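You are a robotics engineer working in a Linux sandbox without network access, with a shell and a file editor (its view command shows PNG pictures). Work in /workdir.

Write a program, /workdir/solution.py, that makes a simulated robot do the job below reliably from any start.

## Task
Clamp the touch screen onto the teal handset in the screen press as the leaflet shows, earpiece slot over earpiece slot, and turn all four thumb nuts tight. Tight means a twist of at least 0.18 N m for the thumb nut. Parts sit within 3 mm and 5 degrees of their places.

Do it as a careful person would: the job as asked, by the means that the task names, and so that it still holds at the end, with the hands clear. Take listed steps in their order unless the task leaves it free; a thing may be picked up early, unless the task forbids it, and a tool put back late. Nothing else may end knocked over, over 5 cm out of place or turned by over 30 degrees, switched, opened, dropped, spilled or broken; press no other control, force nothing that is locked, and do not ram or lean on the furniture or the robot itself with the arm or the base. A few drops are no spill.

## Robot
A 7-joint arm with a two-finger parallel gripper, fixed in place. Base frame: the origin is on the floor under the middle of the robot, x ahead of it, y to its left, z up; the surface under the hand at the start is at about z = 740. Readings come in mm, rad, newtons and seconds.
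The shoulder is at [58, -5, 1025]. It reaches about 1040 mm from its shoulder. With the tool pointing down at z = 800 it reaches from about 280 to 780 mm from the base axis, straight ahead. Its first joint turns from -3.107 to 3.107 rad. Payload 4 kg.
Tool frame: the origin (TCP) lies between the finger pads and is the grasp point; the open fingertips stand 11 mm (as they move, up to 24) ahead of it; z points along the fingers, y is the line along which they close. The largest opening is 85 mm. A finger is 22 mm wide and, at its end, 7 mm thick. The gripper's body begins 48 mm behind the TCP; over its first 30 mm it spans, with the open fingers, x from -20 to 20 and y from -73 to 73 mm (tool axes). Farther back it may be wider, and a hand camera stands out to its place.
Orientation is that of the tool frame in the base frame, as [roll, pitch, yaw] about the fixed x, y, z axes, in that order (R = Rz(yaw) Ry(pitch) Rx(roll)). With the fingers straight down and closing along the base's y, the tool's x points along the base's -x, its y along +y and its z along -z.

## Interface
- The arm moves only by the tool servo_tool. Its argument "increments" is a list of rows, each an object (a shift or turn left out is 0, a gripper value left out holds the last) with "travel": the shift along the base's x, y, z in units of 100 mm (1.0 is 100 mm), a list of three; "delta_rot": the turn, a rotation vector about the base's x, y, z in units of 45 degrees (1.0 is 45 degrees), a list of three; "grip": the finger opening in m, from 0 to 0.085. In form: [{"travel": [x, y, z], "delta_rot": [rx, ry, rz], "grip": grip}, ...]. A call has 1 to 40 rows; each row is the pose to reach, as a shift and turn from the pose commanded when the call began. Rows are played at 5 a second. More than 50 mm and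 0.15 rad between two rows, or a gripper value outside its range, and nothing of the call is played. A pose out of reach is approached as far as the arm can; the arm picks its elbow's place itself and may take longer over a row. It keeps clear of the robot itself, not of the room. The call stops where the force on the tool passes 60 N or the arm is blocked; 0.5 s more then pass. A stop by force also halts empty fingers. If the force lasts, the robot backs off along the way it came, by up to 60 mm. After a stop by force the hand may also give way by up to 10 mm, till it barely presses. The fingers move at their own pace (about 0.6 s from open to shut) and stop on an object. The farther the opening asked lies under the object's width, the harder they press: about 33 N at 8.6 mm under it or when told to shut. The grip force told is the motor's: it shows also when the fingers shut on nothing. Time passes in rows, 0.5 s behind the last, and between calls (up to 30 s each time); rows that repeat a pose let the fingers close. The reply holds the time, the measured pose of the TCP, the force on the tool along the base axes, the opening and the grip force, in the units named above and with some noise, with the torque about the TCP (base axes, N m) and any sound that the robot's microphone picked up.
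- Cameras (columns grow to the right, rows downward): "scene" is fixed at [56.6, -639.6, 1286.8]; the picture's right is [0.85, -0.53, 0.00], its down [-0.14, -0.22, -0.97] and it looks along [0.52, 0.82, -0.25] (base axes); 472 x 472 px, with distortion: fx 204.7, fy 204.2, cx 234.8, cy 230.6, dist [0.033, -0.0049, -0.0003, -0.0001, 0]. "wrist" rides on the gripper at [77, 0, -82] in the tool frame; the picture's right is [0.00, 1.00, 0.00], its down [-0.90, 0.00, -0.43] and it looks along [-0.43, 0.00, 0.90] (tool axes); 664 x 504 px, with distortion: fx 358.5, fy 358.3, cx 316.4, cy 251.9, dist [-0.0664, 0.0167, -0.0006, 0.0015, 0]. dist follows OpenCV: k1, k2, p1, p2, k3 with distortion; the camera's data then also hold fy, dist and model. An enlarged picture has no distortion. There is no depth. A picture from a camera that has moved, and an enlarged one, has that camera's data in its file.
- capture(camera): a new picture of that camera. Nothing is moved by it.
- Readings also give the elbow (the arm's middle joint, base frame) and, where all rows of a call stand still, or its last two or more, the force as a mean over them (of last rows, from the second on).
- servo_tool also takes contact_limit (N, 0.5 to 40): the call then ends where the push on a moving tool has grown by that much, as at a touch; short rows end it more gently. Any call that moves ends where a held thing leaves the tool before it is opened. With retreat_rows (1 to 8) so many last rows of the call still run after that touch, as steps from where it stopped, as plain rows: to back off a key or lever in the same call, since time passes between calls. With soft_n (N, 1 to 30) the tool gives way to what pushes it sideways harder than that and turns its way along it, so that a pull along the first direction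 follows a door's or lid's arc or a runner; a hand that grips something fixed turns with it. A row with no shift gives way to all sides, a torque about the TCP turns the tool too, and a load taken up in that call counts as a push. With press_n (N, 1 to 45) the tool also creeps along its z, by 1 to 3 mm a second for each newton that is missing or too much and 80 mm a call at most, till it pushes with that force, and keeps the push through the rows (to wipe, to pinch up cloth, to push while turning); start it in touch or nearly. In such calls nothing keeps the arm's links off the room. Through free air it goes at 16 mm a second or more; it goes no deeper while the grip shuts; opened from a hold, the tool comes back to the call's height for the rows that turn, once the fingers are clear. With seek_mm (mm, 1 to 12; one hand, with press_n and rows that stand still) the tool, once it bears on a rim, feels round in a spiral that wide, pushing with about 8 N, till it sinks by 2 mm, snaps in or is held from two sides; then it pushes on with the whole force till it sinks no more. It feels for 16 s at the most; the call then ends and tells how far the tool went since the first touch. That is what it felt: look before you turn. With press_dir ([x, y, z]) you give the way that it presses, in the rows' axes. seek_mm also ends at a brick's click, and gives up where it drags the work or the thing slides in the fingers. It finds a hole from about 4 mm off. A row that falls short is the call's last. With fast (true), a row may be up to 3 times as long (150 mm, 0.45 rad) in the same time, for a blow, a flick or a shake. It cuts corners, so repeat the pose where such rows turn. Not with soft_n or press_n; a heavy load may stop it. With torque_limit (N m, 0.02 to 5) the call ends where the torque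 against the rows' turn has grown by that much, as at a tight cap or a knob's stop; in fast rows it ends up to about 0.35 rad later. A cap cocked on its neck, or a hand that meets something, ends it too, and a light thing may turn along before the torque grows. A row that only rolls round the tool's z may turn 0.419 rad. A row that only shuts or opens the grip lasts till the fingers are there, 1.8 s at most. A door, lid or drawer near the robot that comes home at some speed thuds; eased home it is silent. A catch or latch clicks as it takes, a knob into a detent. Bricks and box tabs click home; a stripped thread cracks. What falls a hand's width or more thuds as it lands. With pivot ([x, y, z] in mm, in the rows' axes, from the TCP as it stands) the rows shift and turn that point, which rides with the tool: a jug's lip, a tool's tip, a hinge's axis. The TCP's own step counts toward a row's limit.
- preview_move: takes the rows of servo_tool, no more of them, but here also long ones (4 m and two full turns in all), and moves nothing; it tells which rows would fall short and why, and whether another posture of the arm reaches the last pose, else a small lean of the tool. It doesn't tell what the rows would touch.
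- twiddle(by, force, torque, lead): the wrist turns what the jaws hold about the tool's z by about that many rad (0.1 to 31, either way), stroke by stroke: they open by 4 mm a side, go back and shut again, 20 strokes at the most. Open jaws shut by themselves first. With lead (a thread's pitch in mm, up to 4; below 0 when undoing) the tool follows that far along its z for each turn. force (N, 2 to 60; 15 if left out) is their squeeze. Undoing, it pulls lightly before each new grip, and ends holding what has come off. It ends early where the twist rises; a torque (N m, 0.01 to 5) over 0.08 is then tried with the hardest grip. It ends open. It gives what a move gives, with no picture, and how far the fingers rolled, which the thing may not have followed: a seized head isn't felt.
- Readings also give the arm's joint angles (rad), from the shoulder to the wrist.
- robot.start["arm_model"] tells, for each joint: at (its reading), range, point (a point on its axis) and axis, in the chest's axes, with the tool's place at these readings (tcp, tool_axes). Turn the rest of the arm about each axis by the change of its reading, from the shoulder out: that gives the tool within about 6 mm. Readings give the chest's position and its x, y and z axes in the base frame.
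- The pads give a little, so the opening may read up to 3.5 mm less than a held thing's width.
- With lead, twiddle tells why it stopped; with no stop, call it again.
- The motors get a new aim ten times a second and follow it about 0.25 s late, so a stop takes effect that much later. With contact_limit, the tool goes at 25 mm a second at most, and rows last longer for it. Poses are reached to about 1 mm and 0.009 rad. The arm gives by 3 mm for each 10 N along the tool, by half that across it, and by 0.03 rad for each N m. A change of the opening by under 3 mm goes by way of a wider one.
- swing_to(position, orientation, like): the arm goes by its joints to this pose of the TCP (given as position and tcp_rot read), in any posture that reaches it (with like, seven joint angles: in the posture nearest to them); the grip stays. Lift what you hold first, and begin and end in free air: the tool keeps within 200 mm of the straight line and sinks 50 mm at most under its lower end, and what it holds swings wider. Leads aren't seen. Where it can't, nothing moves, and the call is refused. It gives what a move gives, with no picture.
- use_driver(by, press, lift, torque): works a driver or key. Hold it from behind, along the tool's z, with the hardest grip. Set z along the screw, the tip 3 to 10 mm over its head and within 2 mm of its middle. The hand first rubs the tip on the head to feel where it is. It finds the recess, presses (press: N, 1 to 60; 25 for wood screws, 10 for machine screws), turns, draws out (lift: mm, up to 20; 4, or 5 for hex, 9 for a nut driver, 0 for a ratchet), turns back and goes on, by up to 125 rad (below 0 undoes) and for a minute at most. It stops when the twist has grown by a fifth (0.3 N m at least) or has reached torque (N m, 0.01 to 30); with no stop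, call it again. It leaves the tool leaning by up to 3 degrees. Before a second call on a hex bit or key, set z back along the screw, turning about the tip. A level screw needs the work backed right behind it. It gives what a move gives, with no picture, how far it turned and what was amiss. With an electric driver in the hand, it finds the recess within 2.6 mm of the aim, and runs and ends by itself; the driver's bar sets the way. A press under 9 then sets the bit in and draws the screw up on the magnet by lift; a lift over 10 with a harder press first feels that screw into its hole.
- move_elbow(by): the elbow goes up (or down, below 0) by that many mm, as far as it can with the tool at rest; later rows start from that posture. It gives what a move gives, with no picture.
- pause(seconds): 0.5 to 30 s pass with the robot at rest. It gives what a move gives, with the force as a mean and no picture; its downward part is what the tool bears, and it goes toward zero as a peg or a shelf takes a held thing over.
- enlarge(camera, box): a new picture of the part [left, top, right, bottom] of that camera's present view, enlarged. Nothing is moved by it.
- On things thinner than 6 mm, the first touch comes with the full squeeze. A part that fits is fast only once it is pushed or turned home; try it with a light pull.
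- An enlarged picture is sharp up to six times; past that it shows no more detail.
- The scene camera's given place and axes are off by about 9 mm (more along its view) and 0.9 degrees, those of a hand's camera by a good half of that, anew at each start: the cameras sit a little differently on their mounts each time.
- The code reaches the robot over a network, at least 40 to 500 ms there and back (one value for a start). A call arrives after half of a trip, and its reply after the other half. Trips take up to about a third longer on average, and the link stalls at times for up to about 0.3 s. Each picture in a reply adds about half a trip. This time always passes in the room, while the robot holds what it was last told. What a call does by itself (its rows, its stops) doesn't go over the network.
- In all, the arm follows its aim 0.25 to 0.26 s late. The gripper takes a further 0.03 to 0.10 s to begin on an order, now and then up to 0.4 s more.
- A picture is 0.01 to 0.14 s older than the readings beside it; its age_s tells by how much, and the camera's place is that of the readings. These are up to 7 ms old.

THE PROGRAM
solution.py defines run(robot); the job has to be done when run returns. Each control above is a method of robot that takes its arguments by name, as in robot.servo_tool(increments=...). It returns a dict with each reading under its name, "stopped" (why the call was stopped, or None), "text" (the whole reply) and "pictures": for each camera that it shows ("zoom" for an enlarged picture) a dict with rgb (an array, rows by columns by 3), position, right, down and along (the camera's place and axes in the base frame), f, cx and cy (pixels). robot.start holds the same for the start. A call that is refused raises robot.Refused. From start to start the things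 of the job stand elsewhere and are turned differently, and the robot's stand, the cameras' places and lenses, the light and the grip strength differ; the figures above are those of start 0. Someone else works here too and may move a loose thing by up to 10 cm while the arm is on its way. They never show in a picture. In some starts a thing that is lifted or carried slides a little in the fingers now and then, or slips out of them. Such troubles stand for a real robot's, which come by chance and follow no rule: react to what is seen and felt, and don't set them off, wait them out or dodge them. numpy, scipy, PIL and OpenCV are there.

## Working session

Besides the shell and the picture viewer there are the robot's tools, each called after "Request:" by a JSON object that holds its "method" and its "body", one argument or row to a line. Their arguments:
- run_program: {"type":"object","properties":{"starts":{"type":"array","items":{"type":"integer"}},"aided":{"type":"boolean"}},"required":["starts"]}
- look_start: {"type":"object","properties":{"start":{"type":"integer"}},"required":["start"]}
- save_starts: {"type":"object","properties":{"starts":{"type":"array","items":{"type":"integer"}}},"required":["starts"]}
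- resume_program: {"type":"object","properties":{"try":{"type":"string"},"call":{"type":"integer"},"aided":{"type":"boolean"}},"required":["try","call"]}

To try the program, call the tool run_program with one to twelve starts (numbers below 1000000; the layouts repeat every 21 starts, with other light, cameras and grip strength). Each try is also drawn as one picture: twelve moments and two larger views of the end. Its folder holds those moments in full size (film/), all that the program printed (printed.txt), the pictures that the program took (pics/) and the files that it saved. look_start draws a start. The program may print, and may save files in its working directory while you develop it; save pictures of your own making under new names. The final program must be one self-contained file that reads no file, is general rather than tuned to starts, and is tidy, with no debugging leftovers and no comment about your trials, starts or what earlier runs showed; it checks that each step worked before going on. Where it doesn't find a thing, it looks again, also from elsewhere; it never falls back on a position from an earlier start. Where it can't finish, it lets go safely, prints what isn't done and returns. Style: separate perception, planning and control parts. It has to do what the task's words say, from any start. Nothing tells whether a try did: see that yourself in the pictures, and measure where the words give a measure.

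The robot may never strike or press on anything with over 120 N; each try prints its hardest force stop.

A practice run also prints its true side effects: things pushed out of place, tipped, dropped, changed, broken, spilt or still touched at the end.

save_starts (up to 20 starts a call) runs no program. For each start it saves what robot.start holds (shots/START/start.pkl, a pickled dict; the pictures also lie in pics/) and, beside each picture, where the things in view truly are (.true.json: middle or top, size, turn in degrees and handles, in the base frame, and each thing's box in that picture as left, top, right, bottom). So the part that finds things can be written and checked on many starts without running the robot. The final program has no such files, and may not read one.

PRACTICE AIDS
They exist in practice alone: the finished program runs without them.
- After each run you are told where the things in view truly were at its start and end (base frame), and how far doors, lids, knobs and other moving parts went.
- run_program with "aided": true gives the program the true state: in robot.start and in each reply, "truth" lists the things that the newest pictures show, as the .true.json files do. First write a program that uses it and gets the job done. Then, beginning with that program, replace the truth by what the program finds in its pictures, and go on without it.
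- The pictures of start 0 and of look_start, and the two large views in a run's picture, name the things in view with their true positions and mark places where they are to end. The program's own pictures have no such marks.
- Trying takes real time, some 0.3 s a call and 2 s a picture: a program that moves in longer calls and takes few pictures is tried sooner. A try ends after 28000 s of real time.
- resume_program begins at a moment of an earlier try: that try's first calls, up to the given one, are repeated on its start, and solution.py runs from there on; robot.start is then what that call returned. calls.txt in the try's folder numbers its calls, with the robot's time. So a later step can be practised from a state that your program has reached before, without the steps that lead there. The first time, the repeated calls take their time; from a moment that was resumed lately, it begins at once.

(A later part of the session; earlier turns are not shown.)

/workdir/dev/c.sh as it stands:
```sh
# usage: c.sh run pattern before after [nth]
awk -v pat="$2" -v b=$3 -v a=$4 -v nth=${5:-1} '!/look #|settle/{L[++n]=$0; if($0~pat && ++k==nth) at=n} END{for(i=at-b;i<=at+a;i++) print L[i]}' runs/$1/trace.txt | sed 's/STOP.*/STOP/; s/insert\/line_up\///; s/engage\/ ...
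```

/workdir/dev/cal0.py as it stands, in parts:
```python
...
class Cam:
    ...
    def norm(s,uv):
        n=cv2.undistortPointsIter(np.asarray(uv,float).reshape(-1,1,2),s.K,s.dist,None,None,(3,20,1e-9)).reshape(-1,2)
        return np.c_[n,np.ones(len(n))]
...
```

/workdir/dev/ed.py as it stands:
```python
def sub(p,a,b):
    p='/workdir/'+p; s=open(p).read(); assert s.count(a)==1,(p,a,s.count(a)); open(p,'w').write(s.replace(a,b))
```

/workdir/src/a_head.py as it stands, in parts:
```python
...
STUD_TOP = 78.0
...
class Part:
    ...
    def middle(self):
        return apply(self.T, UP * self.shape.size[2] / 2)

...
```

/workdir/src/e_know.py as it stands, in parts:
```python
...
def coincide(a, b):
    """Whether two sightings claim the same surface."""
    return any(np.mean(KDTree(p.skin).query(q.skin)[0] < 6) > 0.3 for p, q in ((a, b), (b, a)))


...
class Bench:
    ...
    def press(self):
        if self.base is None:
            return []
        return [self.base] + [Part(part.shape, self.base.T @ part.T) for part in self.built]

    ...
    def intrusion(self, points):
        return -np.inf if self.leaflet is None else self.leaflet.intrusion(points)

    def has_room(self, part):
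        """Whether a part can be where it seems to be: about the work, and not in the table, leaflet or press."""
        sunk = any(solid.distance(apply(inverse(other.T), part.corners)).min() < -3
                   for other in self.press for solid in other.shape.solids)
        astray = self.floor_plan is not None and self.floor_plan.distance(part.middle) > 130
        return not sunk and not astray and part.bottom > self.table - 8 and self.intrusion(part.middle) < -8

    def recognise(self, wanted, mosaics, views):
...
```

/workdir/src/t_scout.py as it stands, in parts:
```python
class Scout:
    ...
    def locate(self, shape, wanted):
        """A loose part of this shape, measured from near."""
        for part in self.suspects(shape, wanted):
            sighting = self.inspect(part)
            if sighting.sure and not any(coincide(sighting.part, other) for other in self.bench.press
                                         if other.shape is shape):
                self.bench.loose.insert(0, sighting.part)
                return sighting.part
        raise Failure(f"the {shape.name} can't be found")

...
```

```bash
cd /workdir; grep -h "examine\|recognised\|grasp\|>>>" runs/023_start9/trace.txt | sed 's/  */ /g' | cut -c1-200 | tail -22; for s in 5 16 18; do grep -h "examine [cn]" runs/023_start$s/trace.txt | sed 's/  */ /g; s/moved.*sup/sup/' | tr '\n' '|'; echo; done;  grep -n "look #" runs/023_start9/trace.txt | sed -n 28,70p | awk '{print $4,$5}' | tr '\n' ' '
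```

```text
>>> The collar is not where it was expected; looking for it.
 recognised [('collar', [639.0, 414.0, 756.0]), ('collar', [559.0, 205.0, 754.0]), ('collar', [641.0, 405.0, 773.0]), ('collar', [644.0, 393.0, 796.0])]
 examine collar at [638.38 417.27 745.1 ] yaw -1.3 tilt 1.4 moved [-0.58 2.98 -6.82] sup 0.65 lik 1.00
>>> found collar [638.39 417.16 749.6 ] [ 0. -0.02 1. ]
 examine nut at [609.85 294.2 745.81] yaw -9.9 tilt 0.0 moved [-0.31 -0.28 0.28] sup 0.65 lik 1.00
 grasp nut polar [ 28.8 624.67 773.21 81.26 -38.55 5.93] open 40 cost 5.5 held [11.63 -0. 25.84 0.01 39.02 -0. ]
 examine nut at [374.52 532.36 753.97] yaw -166.5 tilt 90.5 moved [ 0.25 -1.38 -2.11] sup 0.61 lik 0.50
 grasp nut polar [ 59.53 618.29 767.85 -87.86 32.98 1.23] open 40 cost 5.8 held [ 8.54 0. 11. 0. 123.5 -0. ]
>>> left at [620.09 150.16 749.57] [ 0. 0. -1.]
 examine nut at [646.38 114.54 764.35] yaw -0.1 tilt 163.2 moved [-3.15 -7.42 11.33] sup 0.08 lik 0.00
>>> The nut is not where it was expected; looking for it.
 recognised [('nut', [621.0, 150.0, 748.0])]
 examine nut at [620.74 149.75 758.4 ] yaw -7.6 tilt 179.7 moved [-0.07 -0.07 3.5 ] sup 0.77 lik 1.00
>>> found nut [620.77 149.77 751.9 ] [ 0. 0. -1.]
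 grasp nut polar [ 15.61 583.23 772.8 66.84 -35.86 15.34] open 40 cost 5.7 held [ 3.43 -0.03 15.75 0.1 -140.8 0.29]
 examine base at [403.51 376.64 739.8 ] yaw 43.9 tilt 0.1 moved [0.16 0.01 0.29] sup 0.59 lik 0.97
 examine nut at [311.55 471.27 761.86] yaw -29.8 tilt 107.3 moved [-1.61 -3.28 3.88] sup 0.16 lik 0.33
>>> The nut is not where it was expected; looking for it.
 recognised [('nut', [296.0, 490.0, 747.0]), ('nut', [73.0, 436.0, 795.0]), ('nut', [133.0, 354.0, 789.0]), ('nut', [293.0, 524.0, 814.0])]
 examine nut at [295.76 489.52 740.43] yaw 12.1 tilt 0.0 moved [-0.09 -0.28 -0.42] sup 0.74 lik 1.00
>>> found nut [295.76 489.52 746.93] [0. 0. 1.]
>>> Not done: the mould on its pins, the handset in the mould, the screen in the mould, the pad in the mould, the plate in the mould, clamp bar 1, clamp bar 2, collar 1, collar 2, collar 3, collar 4, 
 examine collar at [389.68 316.23 745.98] yaw 3.2 tilt 0.0 sup 0.79 lik 1.00| examine collar at [516.85 146.77 740.27] yaw -0.6 tilt 0.0 sup 0.02 lik 0.40| examine collar at [484.24 181. 753.71] yaw 1.4 tilt 90.2 sup 0.74 lik 1.00| examine collar at [410.07 267.35 745.59] yaw -75.7 tilt 0.0 sup 0.80 lik 1.00| examine nut at [418.31 350.95 745.77] yaw -7.8 tilt 0.0 sup 0.80 lik 1.00| examine nut at [478.19 178.13 758.94] yaw -134.8 tilt 90.8 sup 0.66 lik 0.98| examine nut at [518.96 334.59 769.7 ] yaw -2.0 tilt 157.9 sup 0.03 lik 0.00| examine nut at [489.25 359.43 759.16] yaw -5.6 tilt 179.9 sup 0.76 lik 1.00| examine nut at [485.03 183.87 757.69] yaw -170.4 tilt 89.9 sup 0.61 lik 0.50| examine nut at [489.69 361.34 745.27] yaw -66.8 tilt 0.0 sup 0.71 lik 1.00|
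 examine collar at [391.26 290.45 740.19] yaw -19.0 tilt 0.0 sup 0.76 lik 1.00| examine collar at [594.19 255.43 749.12] yaw -33.0 tilt 71.3 sup 0.28 lik 0.54| examine collar at [563.73 284.3 753.4 ] yaw -137.1 tilt 90.1 sup 0.75 lik 0.50| examine collar at [265.46 500.33 740.23] yaw -32.9 tilt 0.0 sup 0.77 lik 1.00| examine nut at [513.93 175.03 745.5 ] yaw -15.0 tilt 0.0 sup 0.74 lik 1.00| examine nut at [595.13 176.59 758.08] yaw 29.9 tilt 90.5 sup 0.67 lik 1.00| examine nut at [583.85 253.26 751.6 ] yaw -40.6 tilt 107.9 sup 0.18 lik 0.00| examine nut at [561.83 292.69 758.29] yaw 14.4 tilt 179.7 sup 0.75 lik 1.00| examine nut at [592.79 174.16 757.47] yaw -176.9 tilt 90.0 sup 0.64 lik 0.75| examine nut at [576.36 213. 745.19] yaw 127.5 tilt 0.0 sup 0.79 lik 1.00|
 examine collar at [574.2 101.17 744.87] yaw -1.7 tilt 0.0 sup 0.78 lik 1.00| examine collar at [597.05 207.92 738.83] yaw -3.4 tilt 0.0 sup 0.03 lik 0.00| examine collar at [563.3 240.92 754. ] yaw -169.9 tilt 90.2 sup 0.72 lik 1.00| examine collar at [529.15 170.12 744.79] yaw -97.3 tilt 0.0 sup 0.72 lik 1.00| examine nut at [375.12 161.98 745.76] yaw -10.8 tilt 0.0 sup 0.79 lik 1.00| examine nut at [544.91 289.78 758.22] yaw 40.9 tilt 90.6 sup 0.66 lik 1.00| examine nut at [583.99 257.27 746.78] yaw 1.9 tilt 0.0 sup 0.03 lik 0.00| examine nut at [544.84 289.71 758.25] yaw 40.9 tilt 90.6 sup 0.67 lik 1.00| examine nut at [378.87 556.3 739.86] yaw 0.0 tilt 0.0 sup 0.80 lik 1.00|
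#27 locate/inspect/views_from #28 locate/inspect/views_from #29 locate/inspect/views_from #30 locate/inspect/views_from #31 put/step/pick #32 locate/inspect/views_from #33 locate/inspect/views_from #34 suspects/search_about/views_from #35 suspects/search_about/views_from #36 suspects/search_about/views_from #37 suspects/search_about/views_from #38 locate/inspect/views_from #39 locate/inspect/views_from #40 locate/inspect/views_from #41 locate/inspect/views_from #42 put/step/pick #43 locate/inspect/views_from #44 locate/inspect/views_from #45 put/step/pick #46 locate/inspect/views_from #47 locate/inspect/views_from #48 suspects/search_about/views_from #49 suspects/search_about/views_from #50 suspects/search_about/views_from #51 suspects/search_about/views_from #52 locate/inspect/views_from #53 locate/inspect/views_from #54 step/move_aside/pick #55 locate/inspect/views_from #56 locate/inspect/views_from #57 locate/inspect/views_from #58 locate/inspect/views_from #59 suspects/search_about/views_from #60 suspects/search_about/views_from #61 suspects/search_about/views_from #62 suspects/search_about/views_from #63 locate/inspect/views_from #64 locate/inspect/views_from 
```

View /workdir/runs/023_start9/film.png

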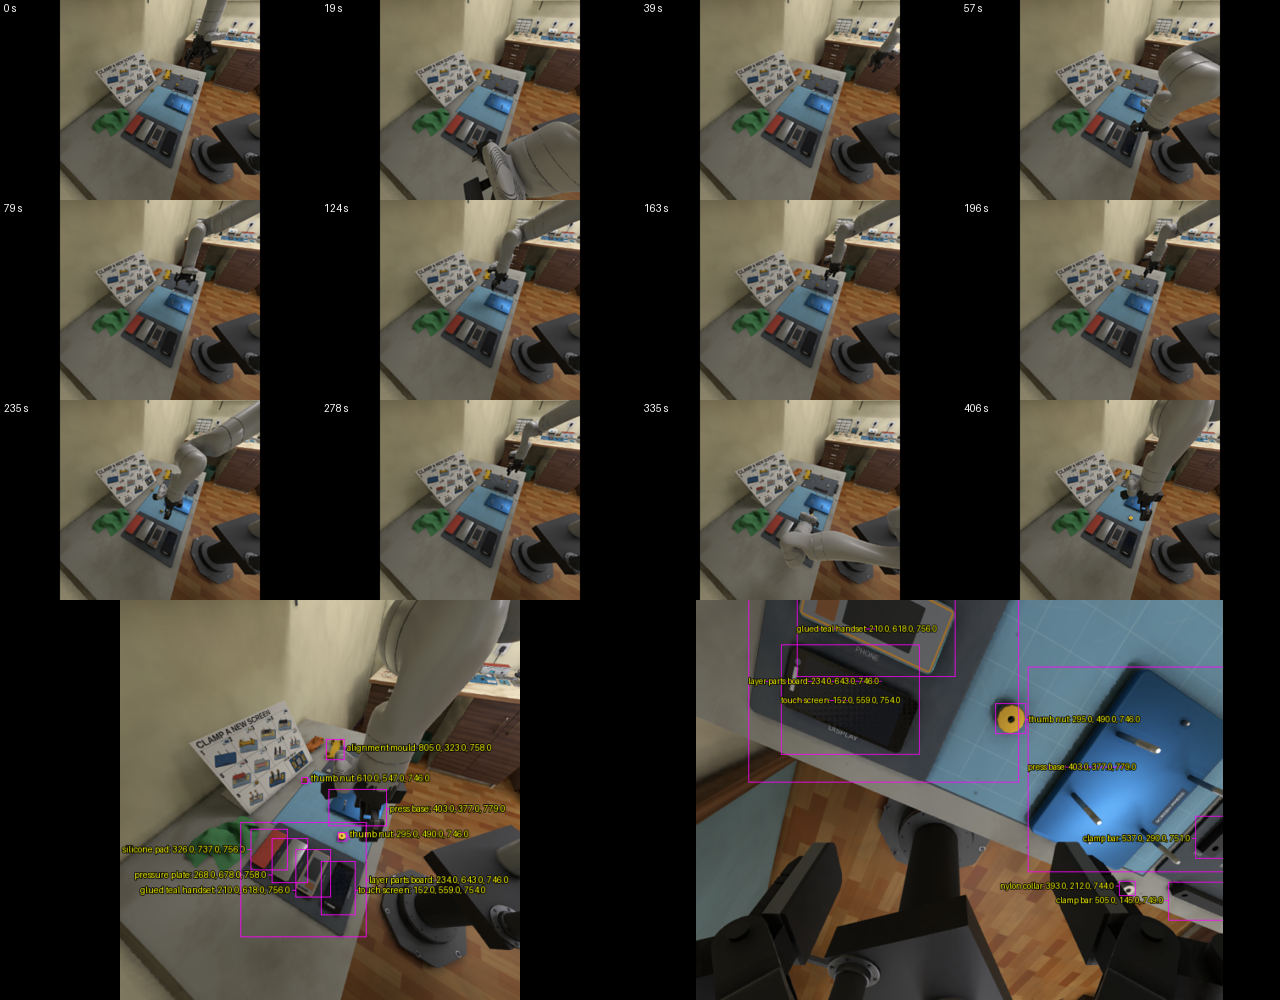

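```bash
cd /workdir/dev; export OMP_NUM_THREADS=1; cat > e1.py <<'E'
from ed import sub
sub('src/t_scout.py','''            if sighting.sure and not any(coincide(sighting.part, other) for other in self.bench.press
                                         if other.shape is shape):
''','''            known = [other for other in self.bench.parts if other.shape is shape]
            if sighting.sure and not any(coincide(sighting.part, other) for other in known):
''')
sub('src/e_know.py','''        """Whether a part can be where it seems to be: about the work, and not in the table, leaflet or press."""
''','''        """Whether a part can be where it seems: about the work, not afloat, and not in the table, leaflet or press."""
''')
sub('src/e_know.py','''        return not sunk and not astray and part.bottom > self.table - 8 and self.intrusion(part.middle) < -8
''','''        on_press = self.base is not None and np.linalg.norm(part.middle[:2] - self.base.middle[:2]) < 150
        resting = -8 < part.bottom - self.table < (STUD_TOP + 15 if on_press else 30)
        return resting and not sunk and not astray and self.intrusion(part.middle) < -8
''')
E
python3 e1.py; cd ..; python3 dev/t1.py | grep -v "^\[[0-9]"; python3 dev/build.py dev/trace.py
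```

```text
[(array([605.87, 300.3 , 758.54]), np.float64(91.29632920336664)), (array([370.38, 458.93, 788.56]), np.float64(96.10334394713342)), (array([403.51, 423.47, 809.38]), np.float64(9.895955428966126)), (array([514.54, 503.75, 806.68]), np.float64(8.435146021248114))] 18.883870014000003
[(array([605.76, 300.57, 758.83]), np.float64(90.95108682623425)), (array([165.87, 238.1 , 757.45]), np.float64(89.40529979293726))] 13.654311481
[(array([606.04, 300.33, 758.12]), np.float64(92.59642950998244))] 8.765011184000002
(array([ 29.96, 617.63, 767.54, -66.55, -55.04, -23.88]), array([ 25.74, 547.13, 760.14,  44.26, -22.75,  23.35]), np.float64(6.397002189980448), np.float64(6.653222994102521)) 1.3210256999999999
(array([ 28.81, 623.19, 769.9 , -65.39,   0.  ,   0.  ]), array([ 25.  , 540.53, 766.2 ,   0.  ,  -0.  ,   2.6 ]), np.float64(0.040031718287033065), 0.0) 1.3685360250000045
2087 lines
```

Request:
{"method": "run_program", "body": {
  "starts": [47,48,51,52,54,57,58]
}}

```text
start 47: the program ran to its end; ended at 1337 s after 839 calls; force stops 0; side effects: none; picture: runs/024_start47/film.png
truly, at the start (base frame, mm): press base middle [330.0, 514.0, 779.0], turned 150.0 degrees; alignment mould middle [658.0, 261.0, 759.0], turned -161.0 degrees; glued teal handset middle [77.0, 616.0, 756.0], turned -43.0 degrees; touch screen middle [21.0, 555.0, 754.0], turned -43.0 degrees; silicone pad middle [190.0, 738.0, 756.0], turned -43.0 degrees; pressure plate middle [134.0, 677.0, 758.0], turned -43.0 degrees; clamp bar middle [325.0, 149.0, 746.0], turned -133.0 degrees; clamp bar middle [144.0, 411.0, 746.0], turned 175.0 degrees; nylon collar middle [469.0, 51.0, 748.0], turned -7.0 degrees; nylon collar middle [390.0, 316.0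, 749.0], turned 18.0 degrees; nylon collar middle [481.0, 293.0, 749.0], turned -69.0 degrees; nylon collar middle [319.0, 237.0, 749.0], turned 102.0 degrees; thumb nut middle [548.0, 388.0, 751.0], turned -132.0 degrees; thumb nut middle [418.0, 351.0, 751.0], turned 142.0 degrees; thumb nut middle [287.0, 338.0, 746.0], turned -169.0 degrees; thumb nut middle [537.0, 69.0, 746.0], turned 84.0 degrees
truly, at the end (base frame, mm): press base middle [329.0, 513.0, 779.0], turned 150.0 degrees; alignment mould middle [329.0, 514.0, 770.0], turned -30.0 degrees; glued teal handset middle [330.0, 514.0, 767.0], turned 150.0 degrees; touch screen middle [330.0, 514.0, 772.0], turned 150.0 degrees; silicone pad middle [330.0, 514.0, 776.0], turned -30.0 degrees; pressure plate middle [329.0, 514.0, 784.0], turned -30.0 degrees; clamp bar middle [297.0, 532.0, 795.0], turned -30.0 degrees; clamp bar middle [363.0, 494.0, 795.0], turned 150.0 degrees; nylon collar middle [322.0, 577.0, 806.0], turned 131.0 degrees; thumb nut middle [388.0, 539.0, 817.0], turned 84.0 degrees; thumb nut middle [270.0, 487.0, 816.0], turned -139.0 degrees; thumb nut middle [336.0, 449.0, 816.0], turned -56.0 degrees; thumb nut middle [323.0, 577.0, 817.0], turned -69.0 degrees; layer parts board middle [101.0, 642.0, 746.0], turned -43.0 degrees; clamp parts board middle [491.0, 251.0, 742.0], turned -45.0 degrees; leaflet middle [560.0, 707.0, 873.0], turned -52.0 degrees
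420 Setback: the fingers missed the collar.
433 The collar is not where it was expected; looking for it.
1337 The screen is clamped and all four nuts are tight.

start 48: the program ran to its end; ended at 1460 s after 910 calls; force stops 0; side effects: none; picture: runs/024_start48/film.png
truly, at the start (base frame, mm): press base middle [426.0, 501.0, 779.0], turned 36.0 degrees; alignment mould middle [767.0, 88.0, 754.0], turned -144.0 degrees; glued teal handset middle [175.0, 589.0, 756.0], turned -49.0 degrees; touch screen middle [112.0, 534.0, 754.0], turned -49.0 degrees; silicone pad middle [299.0, 698.0, 756.0], turned -49.0 degrees; pressure plate middle [237.0, 644.0, 758.0], turned -49.0 degrees; clamp bar middle [595.0, 317.0, 751.0], turned -147.0 degrees; clamp bar middle [267.0, 380.0, 746.0], turned 41.0 degrees; nylon collar middle [729.0, 214.0, 749.0], turned -10.0 degrees; nylon collar middle [334.0, 319.0, 744.0], turned 53.0 degrees; nylon collar middle [513.0, 307.0, 749.0], turned 105.0 degrees; nylon collar middle [512.0, 132.0, 749.0], turned 46.0 degrees; thumb nut middle [350.0, 195.0, 746.0], turned 104.0 degrees; thumb nut middle [464.0, 266.0, 749.0], turned -73.0 degrees; thumb nut middle [601.0, 147.0, 751.0], turned -164.0 degrees; thumb nut middle [595.0, 487.0, 746.0], turned 93.0 degrees
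truly, at the end (base frame, mm): press base middle [422.0, 500.0, 779.0], turned 35.0 degrees; alignment mould middle [422.0, 500.0, 770.0], turned -145.0 degrees; glued teal handset middle [422.0, 500.0, 767.0], turned 35.0 degrees; touch screen middle [422.0, 500.0, 772.0], turned 35.0 degrees; silicone pad middle [422.0, 500.0, 776.0], turned -145.0 degrees; pressure plate middle [422.0, 500.0, 784.0], turned -145.0 degrees; clamp bar middle [391.0, 478.0, 795.0], turned 35.0 degrees; clamp bar middle [453.0, 521.0, 795.0], turned 35.0 degrees; nylon collar middle [361.0, 520.0, 805.0], turned 12.0 degrees; nylon collar middle [482.0, 479.0, 806.0], turned 69.0 degrees; thumb nut middle [421.0, 435.0, 816.0], turned -111.0 degrees; thumb nut middle [483.0, 479.0, 817.0], turned 28.0 degrees; thumb nut middle [361.0, 520.0, 816.0], turned -172.0 degrees; clamp parts board middle [597.0, 216.0, 742.0], turned -45.0 degrees; layer parts board middle [201.0, 612.0, 746.0], turned -49.0 degrees; leaflet middle [666.0, 680.0, 873.0], turned -41.0 degrees
364 Setback: the bar has left the fingers.
375 The bar is not where it was expected; looking for it.
1460 The screen is clamped and all four nuts are tight.

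start 51: the program ran to its end; ended at 1517 s after 950 calls; force stops 0; side effects: none; picture: runs/024_start51/film.png
truly, at the start (base frame, mm): press base middle [403.0, 377.0, 779.0], turned 44.0 degrees; alignment mould middle [805.0, 322.0, 758.0], turned -32.0 degrees; glued teal handset middle [210.0, 618.0, 756.0], turned -44.0 degrees; touch screen middle [152.0, 559.0, 754.0], turned -44.0 degrees; silicone pad middle [326.0, 737.0, 756.0], turned -44.0 degrees; pressure plate middle [268.0, 678.0, 758.0], turned -44.0 degrees; clamp bar middle [537.0, 290.0, 751.0], turned -45.0 degrees; clamp bar middle [505.0, 145.0, 749.0], turned -135.0 degrees; nylon collar middle [550.0, 358.0, 744.0], turned 156.0 degrees; nylon collar middle [639.0, 418.0, 749.0], turned 53.0 degrees; nylon collar middle [657.0, 16.0, 744.0], turned 22.0 degrees; thumb nut middle [610.0, 295.0, 751.0], turned 170.0 degrees; thumb nut middle [684.0, 202.0, 751.0], turned 84.0 degrees; thumb nut middle [742.0, 176.0, 749.0], turned 170.0 degrees; thumb nut middle [611.0, 547.0, 746.0], turned -92.0 degrees; layer parts board middle [234.0, 643.0, 746.0], turned -44.0 degrees
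truly, at the end (base frame, mm): press base middle [413.0, 364.0, 779.0], turned 37.0 degrees; alignment mould middle [413.0, 364.0, 770.0], turned 37.0 degrees; glued teal handset middle [414.0, 364.0, 767.0], turned 37.0 degrees; silicone pad middle [413.0, 364.0, 776.0], turned -143.0 degrees; pressure plate middle [413.0, 363.0, 784.0], turned -143.0 degrees; clamp bar middle [383.0, 341.0, 795.0], turned 37.0 degrees; clamp bar middle [443.0, 387.0, 795.0], turned 37.0 degrees; nylon collar middle [353.0, 383.0, 805.0], turned 161.0 degrees; nylon collar middle [414.0, 300.0, 806.0], turned 31.0 degrees; nylon collar middle [474.0, 345.0, 805.0], turned 67.0 degrees; thumb nut middle [413.0, 429.0, 816.0], turned -67.0 degrees; thumb nut middle [414.0, 300.0, 816.0], turned -119.0 degrees; thumb nut middle [475.0, 345.0, 816.0], turned 133.0 degrees; thumb nut middle [352.0, 383.0, 816.0], turned -1.0 degrees; clamp parts board middle [634.0, 250.0, 742.0], turned -45.0 degrees; layer parts board middle [234.0, 643.0, 746.0], turned -44.0 degrees
826 Setback: the nut lies askew in the fingers.
841 The base is not where it was expected; looking for it.
1517 The screen is clamped and all four nuts are tight.

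start 52: the program ran to its end; ended at 1716 s after 1037 calls; force stops 0; side effects: none; picture: runs/024_start52/film.png
truly, at the start (base frame, mm): press base middle [491.0, 479.0, 779.0], turned 47.0 degrees; alignment mould middle [787.0, 305.0, 759.0], turned 41.0 degrees; glued teal handset middle [246.0, 596.0, 756.0], turned -41.0 degrees; touch screen middle [192.0, 533.0, 754.0], turned -41.0 degrees; silicone pad middle [354.0, 722.0, 756.0], turned -41.0 degrees; pressure plate middle [300.0, 659.0, 758.0], turned -41.0 degrees; clamp bar middle [590.0, 175.0, 751.0], turned 117.0 degrees; clamp bar middle [371.0, 339.0, 746.0], turned -159.0 degrees; nylon collar middle [655.0, 147.0, 749.0], turned -71.0 degrees; nylon collar middle [504.0, 310.0, 744.0], turned 2.0 degrees; nylon collar middle [639.0, 28.0, 749.0], turned -28.0 degrees; nylon collar middle [744.0, 60.0, 744.0], turned 150.0 degrees; thumb nut middle [841.0, 166.0, 746.0], turned -66.0 degrees; thumb nut middle [616.0, 347.0, 750.0], turned 25.0 degrees; thumb nut middle [646.0, 434.0, 746.0], turned -61.0 degrees; thumb nut middle [680.0, 53.0, 751.0], turned 136.0 degrees
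truly, at the end (base frame, mm): press base middle [490.0, 480.0, 779.0], turned 47.0 degrees; alignment mould middle [490.0, 480.0, 770.0], turned 48.0 degrees; touch screen middle [489.0, 479.0, 772.0], turned 48.0 degrees; silicone pad middle [489.0, 480.0, 776.0], turned 47.0 degrees; pressure plate middle [489.0, 480.0, 784.0], turned -132.0 degrees; clamp bar middle [464.0, 452.0, 795.0], turned -132.0 degrees; clamp bar middle [516.0, 507.0, 795.0], turned -132.0 degrees; nylon collar middle [553.0, 473.0, 806.0], turned -164.0 degrees; thumb nut middle [426.0, 487.0, 816.0], turned 31.0 degrees; thumb nut middle [554.0, 473.0, 817.0], turned -112.0 degrees; thumb nut middle [502.0, 417.0, 817.0], turned 70.0 degrees; clamp parts board middle [668.0, 216.0, 742.0], turned -45.0 degrees; layer parts board middle [269.0, 623.0, 746.0], turned -41.0 degrees; leaflet middle [729.0, 631.0, 873.0], turned -43.0 degrees
truly, parts that move: phone mailer front wall turns from 90 (shut) to 0 (open) degrees: 0 at the start, 0 to 0 on the way, 0 at the end
302 Setback: the plate has left the fingers.
312 The plate is not where it was expected; looking for it.
520 Setback: the collar has moved.
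532 The collar is not where it was expected; looking for it.
733 Setback: the nut has left the fingers.
743 The nut is not where it was expected; looking for it.
1716 The screen is clamped and all four nuts are tight.

start 54: the program ran to its end; ended at 1389 s after 866 calls; force stops 0; side effects: none; picture: runs/024_start54/film.png
truly, at the start (base frame, mm): press base middle [380.0, 501.0, 779.0], turned -51.0 degrees; alignment mould middle [610.0, 299.0, 759.0], turned -45.0 degrees; glued teal handset middle [113.0, 575.0, 756.0], turned -45.0 degrees; touch screen middle [55.0, 517.0, 754.0], turned -45.0 degrees; silicone pad middle [230.0, 693.0, 756.0], turned -45.0 degrees; pressure plate middle [172.0, 634.0, 758.0], turned -45.0 degrees; clamp bar middle [452.0, 308.0, 751.0], turned -81.0 degrees; clamp bar middle [566.0, 1.0, 749.0], turned -143.0 degrees; nylon collar middle [669.0, 389.0, 744.0], turned -101.0 degrees; nylon collar middle [268.0, 399.0, 744.0], turned -45.0 degrees; nylon collar middle [584.0, 117.0, 749.0], turned 43.0 degrees; nylon collar middle [595.0, 422.0, 744.0], turned -91.0 degrees; thumb nut middle [443.0, 96.0, 751.0], turned 75.0 degrees; thumb nut middle [401.0, 131.0, 751.0], turned -169.0 degrees; thumb nut middle [524.0, 397.0, 750.0], turned 90.0 degrees; thumb nut middle [665.0, 169.0, 749.0], turned -10.0 degrees
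truly, at the end (base frame, mm): press base middle [377.0, 502.0, 779.0], turned -52.0 degrees; alignment mould middle [377.0, 503.0, 770.0], turned 128.0 degrees; glued teal handset middle [377.0, 503.0, 767.0], turned -52.0 degrees; silicone pad middle [377.0, 503.0, 776.0], turned -52.0 degrees; pressure plate middle [377.0, 503.0, 784.0], turned -52.0 degrees; clamp bar middle [353.0, 533.0, 795.0], turned -52.0 degrees; clamp bar middle [400.0, 473.0, 795.0], turned -52.0 degrees; nylon collar middle [359.0, 441.0, 805.0], turned -73.0 degrees; thumb nut middle [313.0, 500.0, 816.0], turned -85.0 degrees; thumb nut middle [441.0, 504.0, 816.0], turned -77.0 degrees; thumb nut middle [359.0, 440.0, 816.0], turned -106.0 degrees; thumb nut middle [395.0, 564.0, 816.0], turned -160.0 degrees; layer parts board middle [138.0, 600.0, 746.0], turned -45.0 degrees; clamp parts board middle [527.0, 216.0, 742.0], turned -45.0 degrees; leaflet middle [590.0, 670.0, 873.0], turned -49.0 degrees
1389 The screen is clamped and all four nuts are tight.

start 57: the program ran to its end; ended at 1523 s after 969 calls; force stops 0; side effects: none; picture: runs/024_start57/film.png
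truly, at the start (base frame, mm): press base middle [437.0, 438.0, 779.0], turned -75.0 degrees; alignment mould middle [619.0, 273.0, 759.0], turned 119.0 degrees; glued teal handset middle [163.0, 537.0, 756.0], turned -45.0 degrees; touch screen middle [104.0, 479.0, 754.0], turned -45.0 degrees; silicone pad middle [280.0, 655.0, 756.0], turned -45.0 degrees; pressure plate middle [221.0, 596.0, 758.0], turned -45.0 degrees; clamp bar middle [277.0, 297.0, 746.0], turned 32.0 degrees; clamp bar middle [364.0, 174.0, 750.0], turned -134.0 degrees; nylon collar middle [270.0, 376.0, 744.0], turned -33.0 degrees; nylon collar middle [410.0, 90.0, 748.0], turned -112.0 degrees; nylon collar middle [716.0, 197.0, 749.0], turned -143.0 degrees; thumb nut middle [607.0, 38.0, 750.0], turned -156.0 degrees; thumb nut middle [526.0, -31.0, 749.0], turned 28.0 degrees; thumb nut middle [520.0, 121.0, 751.0], turned -49.0 degrees; thumb nut middle [629.0, 407.0, 746.0], turned -102.0 degrees; clamp parts board middle [560.0, 171.0, 742.0], turned -47.0 degrees
truly, at the end (base frame, mm): press base middle [432.0, 438.0, 779.0], turned -77.0 degrees; alignment mould middle [432.0, 438.0, 770.0], turned -77.0 degrees; glued teal handset middle [432.0, 439.0, 767.0], turned -77.0 degrees; touch screen middle [432.0, 438.0, 772.0], turned -77.0 degrees; silicone pad middle [432.0, 438.0, 776.0], turned -77.0 degrees; pressure plate middle [432.0, 438.0, 784.0], turned -77.0 degrees; clamp bar middle [440.0, 400.0, 795.0], turned -77.0 degrees; clamp bar middle [423.0, 474.0, 795.0], turned -77.0 degrees; nylon collar middle [390.0, 389.0, 805.0], turned 170.0 degrees; thumb nut middle [389.0, 389.0, 816.0], turned -8.0 degrees; thumb nut middle [491.0, 413.0, 817.0], turned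 -163.0 degrees; thumb nut middle [372.0, 463.0, 816.0], turned 23.0 degrees; thumb nut middle [474.0, 487.0, 817.0], turned 39.0 degrees; layer parts board middle [187.0, 562.0, 746.0], turned -45.0 degrees; clamp parts board middle [560.0, 171.0, 742.0], turned -47.0 degrees; leaflet middle [631.0, 639.0, 873.0], turned -43.0 degrees
531 Setback: the nut has left the fingers.
550 The nut is not where it was expected; looking for it.
834 Setback: a part is stuck in the press.
1523 The screen is clamped and all four nuts are tight.

start 58: the program ran to its end; ended at 1653 s after 1044 calls; force stops 0; side effects: none; picture: runs/024_start58/film.png
truly, at the start (base frame, mm): press base middle [404.0, 475.0, 779.0], turned -71.0 degrees; alignment mould middle [646.0, 335.0, 759.0], turned -45.0 degrees; glued teal handset middle [144.0, 623.0, 756.0], turned -48.0 degrees; touch screen middle [82.0, 568.0, 754.0], turned -48.0 degrees; silicone pad middle [267.0, 735.0, 756.0], turned -48.0 degrees; pressure plate middle [205.0, 679.0, 758.0], turned -48.0 degrees; clamp bar middle [458.0, 246.0, 751.0], turned -65.0 degrees; clamp bar middle [249.0, 367.0, 746.0], turned 38.0 degrees; nylon collar middle [392.0, 291.0, 744.0], turned 9.0 degrees; nylon collar middle [626.0, 245.0, 749.0], turned 152.0 degrees; nylon collar middle [665.0, 64.0, 744.0], turned 4.0 degrees; nylon collar middle [675.0, 422.0, 744.0], turned 56.0 degrees; thumb nut middle [335.0, 297.0, 746.0], turned 146.0 degrees; thumb nut middle [614.0, 483.0, 746.0], turned -65.0 degrees; thumb nut middle [515.0, 175.0, 751.0], turned -135.0 degrees; thumb nut middle [731.0, 250.0, 751.0], turned 3.0 degrees
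truly, at the end (base frame, mm): press base middle [391.0, 462.0, 779.0], turned -72.0 degrees; alignment mould middle [391.0, 462.0, 770.0], turned 108.0 degrees; glued teal handset middle [390.0, 462.0, 767.0], turned -72.0 degrees; touch screen middle [391.0, 461.0, 772.0], turned -72.0 degrees; silicone pad middle [391.0, 461.0, 776.0], turned -72.0 degrees; pressure plate middle [391.0, 461.0, 784.0], turned -72.0 degrees; clamp bar middle [379.0, 497.0, 795.0], turned -72.0 degrees; clamp bar middle [403.0, 425.0, 795.0], turned -72.0 degrees; nylon collar middle [354.0, 409.0, 806.0], turned 18.0 degrees; thumb nut middle [429.0, 514.0, 816.0], turned -107.0 degrees; thumb nut middle [354.0, 409.0, 817.0], turned 87.0 degrees; thumb nut middle [452.0, 442.0, 816.0], turned -6.0 degrees; thumb nut middle [330.0, 482.0, 816.0], turned 138.0 degrees; clamp parts board middle [562.0, 251.0, 742.0], turned -45.0 degrees; layer parts board middle [170.0, 647.0, 746.0], turned -48.0 degrees; leaflet middle [629.0, 680.0, 873.0], turned -44.0 degrees
151 Setback: the mould has left the fingers.
177 Setback: the mould has left the fingers.
812 Setback: the nut has left the fingers.
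818 The base is not where it was expected; looking for it.
1653 The screen is clamped and all four nuts are tight.
```

```bash
cd /workdir && ls && ls runs | tail -12 && wc -l src/*.py && cat dev/c.sh dev/trace.py dev/build.py
```

```text
dev
pics
runs
shots
solution.py
src
src_022
start0
view
022_start40
023_start16
023_start18
023_start5
023_start9
024_start47
024_start48
024_start51
024_start52
024_start54
024_start57
024_start58
  365 src/a_head.py
  235 src/b_view.py
   82 src/c_fit.py
   63 src/d_find.py
  174 src/e_know.py
  119 src/m_kin.py
  227 src/n_plan.py
  172 src/s_arm.py
  137 src/t_scout.py
  147 src/u_hand.py
  132 src/v_nuts.py
  137 src/w_job.py
 1990 total
# usage: c.sh run pattern before after [nth]
awk -v pat="$2" -v b=$3 -v a=$4 -v nth=${5:-1} '!/look #|settle/{L[++n]=$0; if($0~pat && ++k==nth) at=n} END{for(i=at-b;i<=at+a;i++) print L[i]}' runs/$1/trace.txt | sed 's/STOP.*/STOP/; s/insert\/line_up\///; s/engage\/line_up\///; s/  */ /g' | cut -c1-${W:-150}
import pickle as _pk, builtins as _b, traceback as _tb, time as _time
np.set_printoptions(suppress=True,precision=2,linewidth=200)
_T0=_time.time(); _LOG=open('trace.txt','w'); _VIEWS=[]; _J={'job':None,'n':0,'depth':0}; _STATES={}
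def _vec(T): return np.r_[T[:3,3],turn_vector(T)/DEG]
def _log(*a): _b.print(*a,file=_LOG,flush=True)
def print(*a):
    j=_J['job']; t=j.arm.state.get('clock',0) if j else 0
    _log('>>>',*a)
    if not str(a[0]).startswith('In place'): _b.print('%.0f'%t,*a)
_SKIP=('position','tcp_rot','ft_force','mean force','torque','width','gripper_force','joint angles','elbow','clock','stopped','text','truth','pictures','chest position','chest axes')
def _wrap(cls,name,after=None,before=None):
    f=getattr(cls,name)
    def g(self,*a,**k):
        if before: before(self,*a,**k)
        r=f(self,*a,**k)
        if after: after(self,r,*a,**k)
        return r
    setattr(cls,name,g)
import sys as _sys
def _who():
    f=_sys._getframe(2); n=[]
    while f is not None:
        c=f.f_code.co_name
        if c not in('g','play','follow','call','line','<genexpr>','<lambda>','<listcomp>','persist','work','run','fill','_after_call','_run','sight','surest') and f.f_code.co_filename==_who.__code__.co_filename: n.append(c)
        f=f.f_back
    return '/'.join(n[:3][::-1])
def _after_call(a,r,name,**k):
    s=a.state; _J['n']+=1; p=a.pose
    _log('%4d %6.1f %-28s %s r%d'%(_J['n'],s['clock'],_who(),name if name!='servo_tool' else '',len(k.get('increments',()))),p[:3,3],'y%.0f'%(yaw_of(p)/DEG),'F',a.force,'Mz',s['torque'][2],'w',s['width'],'gf',s['gripper_force'],("STOP "+s["stopped"][11:60] if s["stopped"] else ""),{x:str(v)[:150] for x,v in s.items() if x not in _SKIP and 'allow' not in x and 'stopped' not in x} or '')
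_wrap(Arm,'call',_after_call)
def _after_look(a,v,*p):
    v.index=len(_VIEWS); v.rec=dict(call=_J['n'],pic=_J['pic'],tag=_who(),focal=v.focal,centre=v.centre,dist=v.dist,reported=v.reported,opening=a.opening,rig=v.rig,items=[],truth=_J.get('truth')); _VIEWS.append(v.rec)
    _log('%4d look #%d'%(_J['n'],v.index),v.rec['tag'])
_wrap(Arm,'look',_after_look)
_fit=fit; _FITS=[]
def fit(shape,start,views,*a,**k):
    r=_fit(shape,start,views,*a,**k); w=_who()
    if 'examine' not in w and 'candidate' not in w and 'sight_on_stud' not in w:
        _log('       fit',shape.name,w,'moved',_vec(inverse(start)@r.T),'sup %.2f n %d'%(r.support,r.count))
        if hasattr(views[0],'rec'): views[0].rec['items'].append((shape.name,r.T))
    return r
_examine=examine
def examine(part,views,others):
    r=_examine(part,views,others)
    _log('       examine',part.shape.name,'at',r.part.T[:3,3],'yaw %.1f tilt %.1f'%(yaw_of(r.part.T)/DEG,tilt_of(r.part.T)/DEG),'moved',r.part.middle-part.middle,'sup %.2f lik %.2f'%(r.support,r.likeness))
    for v in views: v.rec['items'].append((part.shape.name,r.part.T))
    return r
def _seat_log(s,r,shape,T):
    _log('       in seat',shape.name,_vec(inverse(T)@r.part.T),'sup %.2f lik %.2f'%(r.support,r.likeness))
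_wrap(Scout,'sight_in_seat',_seat_log)
_wrap(Bench,'recognise',lambda b,r,*a:_log('       recognised',[(p.shape.name,p.middle.round().tolist()) for p in r]))
_wrap(Hand,'pick',before=lambda h,p,g:_log('       grasp',p.shape.name,'polar',to_polar(g.tool)*(1/DEG,1,1,1/DEG,1/DEG,1/DEG),'open %.0f cost %.1f'%(g.opening,g.cost),'held',_vec(g.held@pose(R=downward(0)))))
_wrap(Hand,'line_up',lambda h,r,s,t:_log('       lined up: off',(h.arm.pose[:3,3]-r[0][:3,3]),'goal z %.1f drop %.1f'%(r[0][2,3],r[1])))
_wrap(Spanner,'twist',lambda s,r,n,a,*x,**k:_log('       twist %.2f of %.2f'%(r[0],a),r[1]))
_wrap(Spanner,'seen_height',lambda s,r,t:_log('       height',t.seat.label,'seen %.2f believed %.2f'%(r,t.height)))
_wrap(Spanner,'tighten',lambda s,r,t,a:_log('       tightened',t.seat.label,'by %.2f height %.2f'%(r,t.height),t.tight))
_SH={s.name:s for s in (BASE,MOULD,HANDSET,SCREEN,PAD,PLATE,BAR,COLLAR,NUT)}
def _snap(j):
    b=j.bench; P=lambda L:[(p.shape.name,p.T.tolist()) for p in L]
    return dict(table=b.table,leaf=b.leaflet and (b.leaflet.T.tolist(),b.leaflet.half_width),base=b.base and b.base.T.tolist(),loose=P(b.loose),built=P(b.built),plan=b.floor_plan and b.floor_plan.corners[ConvexHull(b.floor_plan.corners).vertices].round(1).tolist(),
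        todo=len(j.todo),threads=[t.height for t in j.threads],mount=j.arm.rig.mount.tolist(),corr=j.arm.rig.correction.tolist(),over={k:(np.asarray(v).tolist()) for k,v in j.arm.overview.items() if k in('f','fy','cx','cy','dist','position','right','down','along')})
def _mark(j,*a):
    _STATES[_J['n']]=_snap(j); _log('=== state',_J['n'],j.todo[0].label if j.todo else 'tighten'); _dump()
_wrap(Job,'fill',before=_mark); _wrap(Job,'tighten',before=_mark); _wrap(Spanner,'run_down',before=lambda *a:_mark(_J['job']))
def _dump():
    _pk.dump([{**{k:v for k,v in r.items() if k!='rig'},'mount':r['rig'].mount,'corr':r['rig'].correction} for r in _VIEWS],open('views.pkl','wb')); _pk.dump(_STATES,open('states.pkl','wb'))
_init=Job.__init__
def _job_init(j,robot):
    S=globals().get('RESUME')
    if S:
        s=dict(robot.start); s['pictures']={'wrist':{**S['over'],'rgb':np.zeros((504,664,3),np.uint8)}}; robot.start=s
    class _R:
        def __getattr__(self,n):
            f=getattr(robot,n)
            if n not in('capture','enlarge'): return f
            def g(**k):
                r=f(**k); _J['truth']=r.get('truth'); _J['n']+=1; _J['pic']=_J.get('pic',0)+1
                return r
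            return g
    _init(j,_R()); _J['job']=j
    if S:
        b=j.bench; A=np.array; P=lambda L:[Part(_SH[n],A(T)) for n,T in L]; _J['n']=S['call']
        b.table=S['table']; b.leaflet=S['leaf'] and Leaflet(A(S['leaf'][0]),S['leaf'][1]); b.base=S['base'] and Part(BASE,A(S['base'])); b.loose=P(S['loose']); b.built=P(S['built']); b.floor_plan=Solid(S['plan'])
        seats=j.todo; j.threads=[Thread(s,h) for s,h in zip(seats[-4:],S['threads'])]; j.todo=seats[len(seats)-S['todo']:]
        j.arm.rig.mount=A(S['mount']); j.arm.rig.correction=A(S['corr']); j.arm.rig.samples=100; j.scout.base_in_doubt=b.base is None
        def ready():
            if S.get('mosaic'): b.mosaic=Mosaic(j.scout.views_from(survey_poses(j.arm.rig.mount,b.table)[0]),*Scout.AREA,b.table+15)
            return True
        j.get_ready=ready
Job.__init__=_job_init
_run=run
def run(robot):
    try: _run(robot)
    except Exception: _log(_tb.format_exc()); raise
    finally: _dump(); _log('cpu',_time.process_time(),'wall',_time.time()-_T0,_time.strftime('%H:%M'))
import glob,sys
s=''.join(open(f).read() for f in sorted(glob.glob('/workdir/src/[a-y]_*.py')))
for f in sys.argv[1:]: s+='\n\n'+open(f).read()
open('/workdir/solution.py','w').write(s); compile(s,'solution.py','exec'); print(len(s.splitlines()),'lines')
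```

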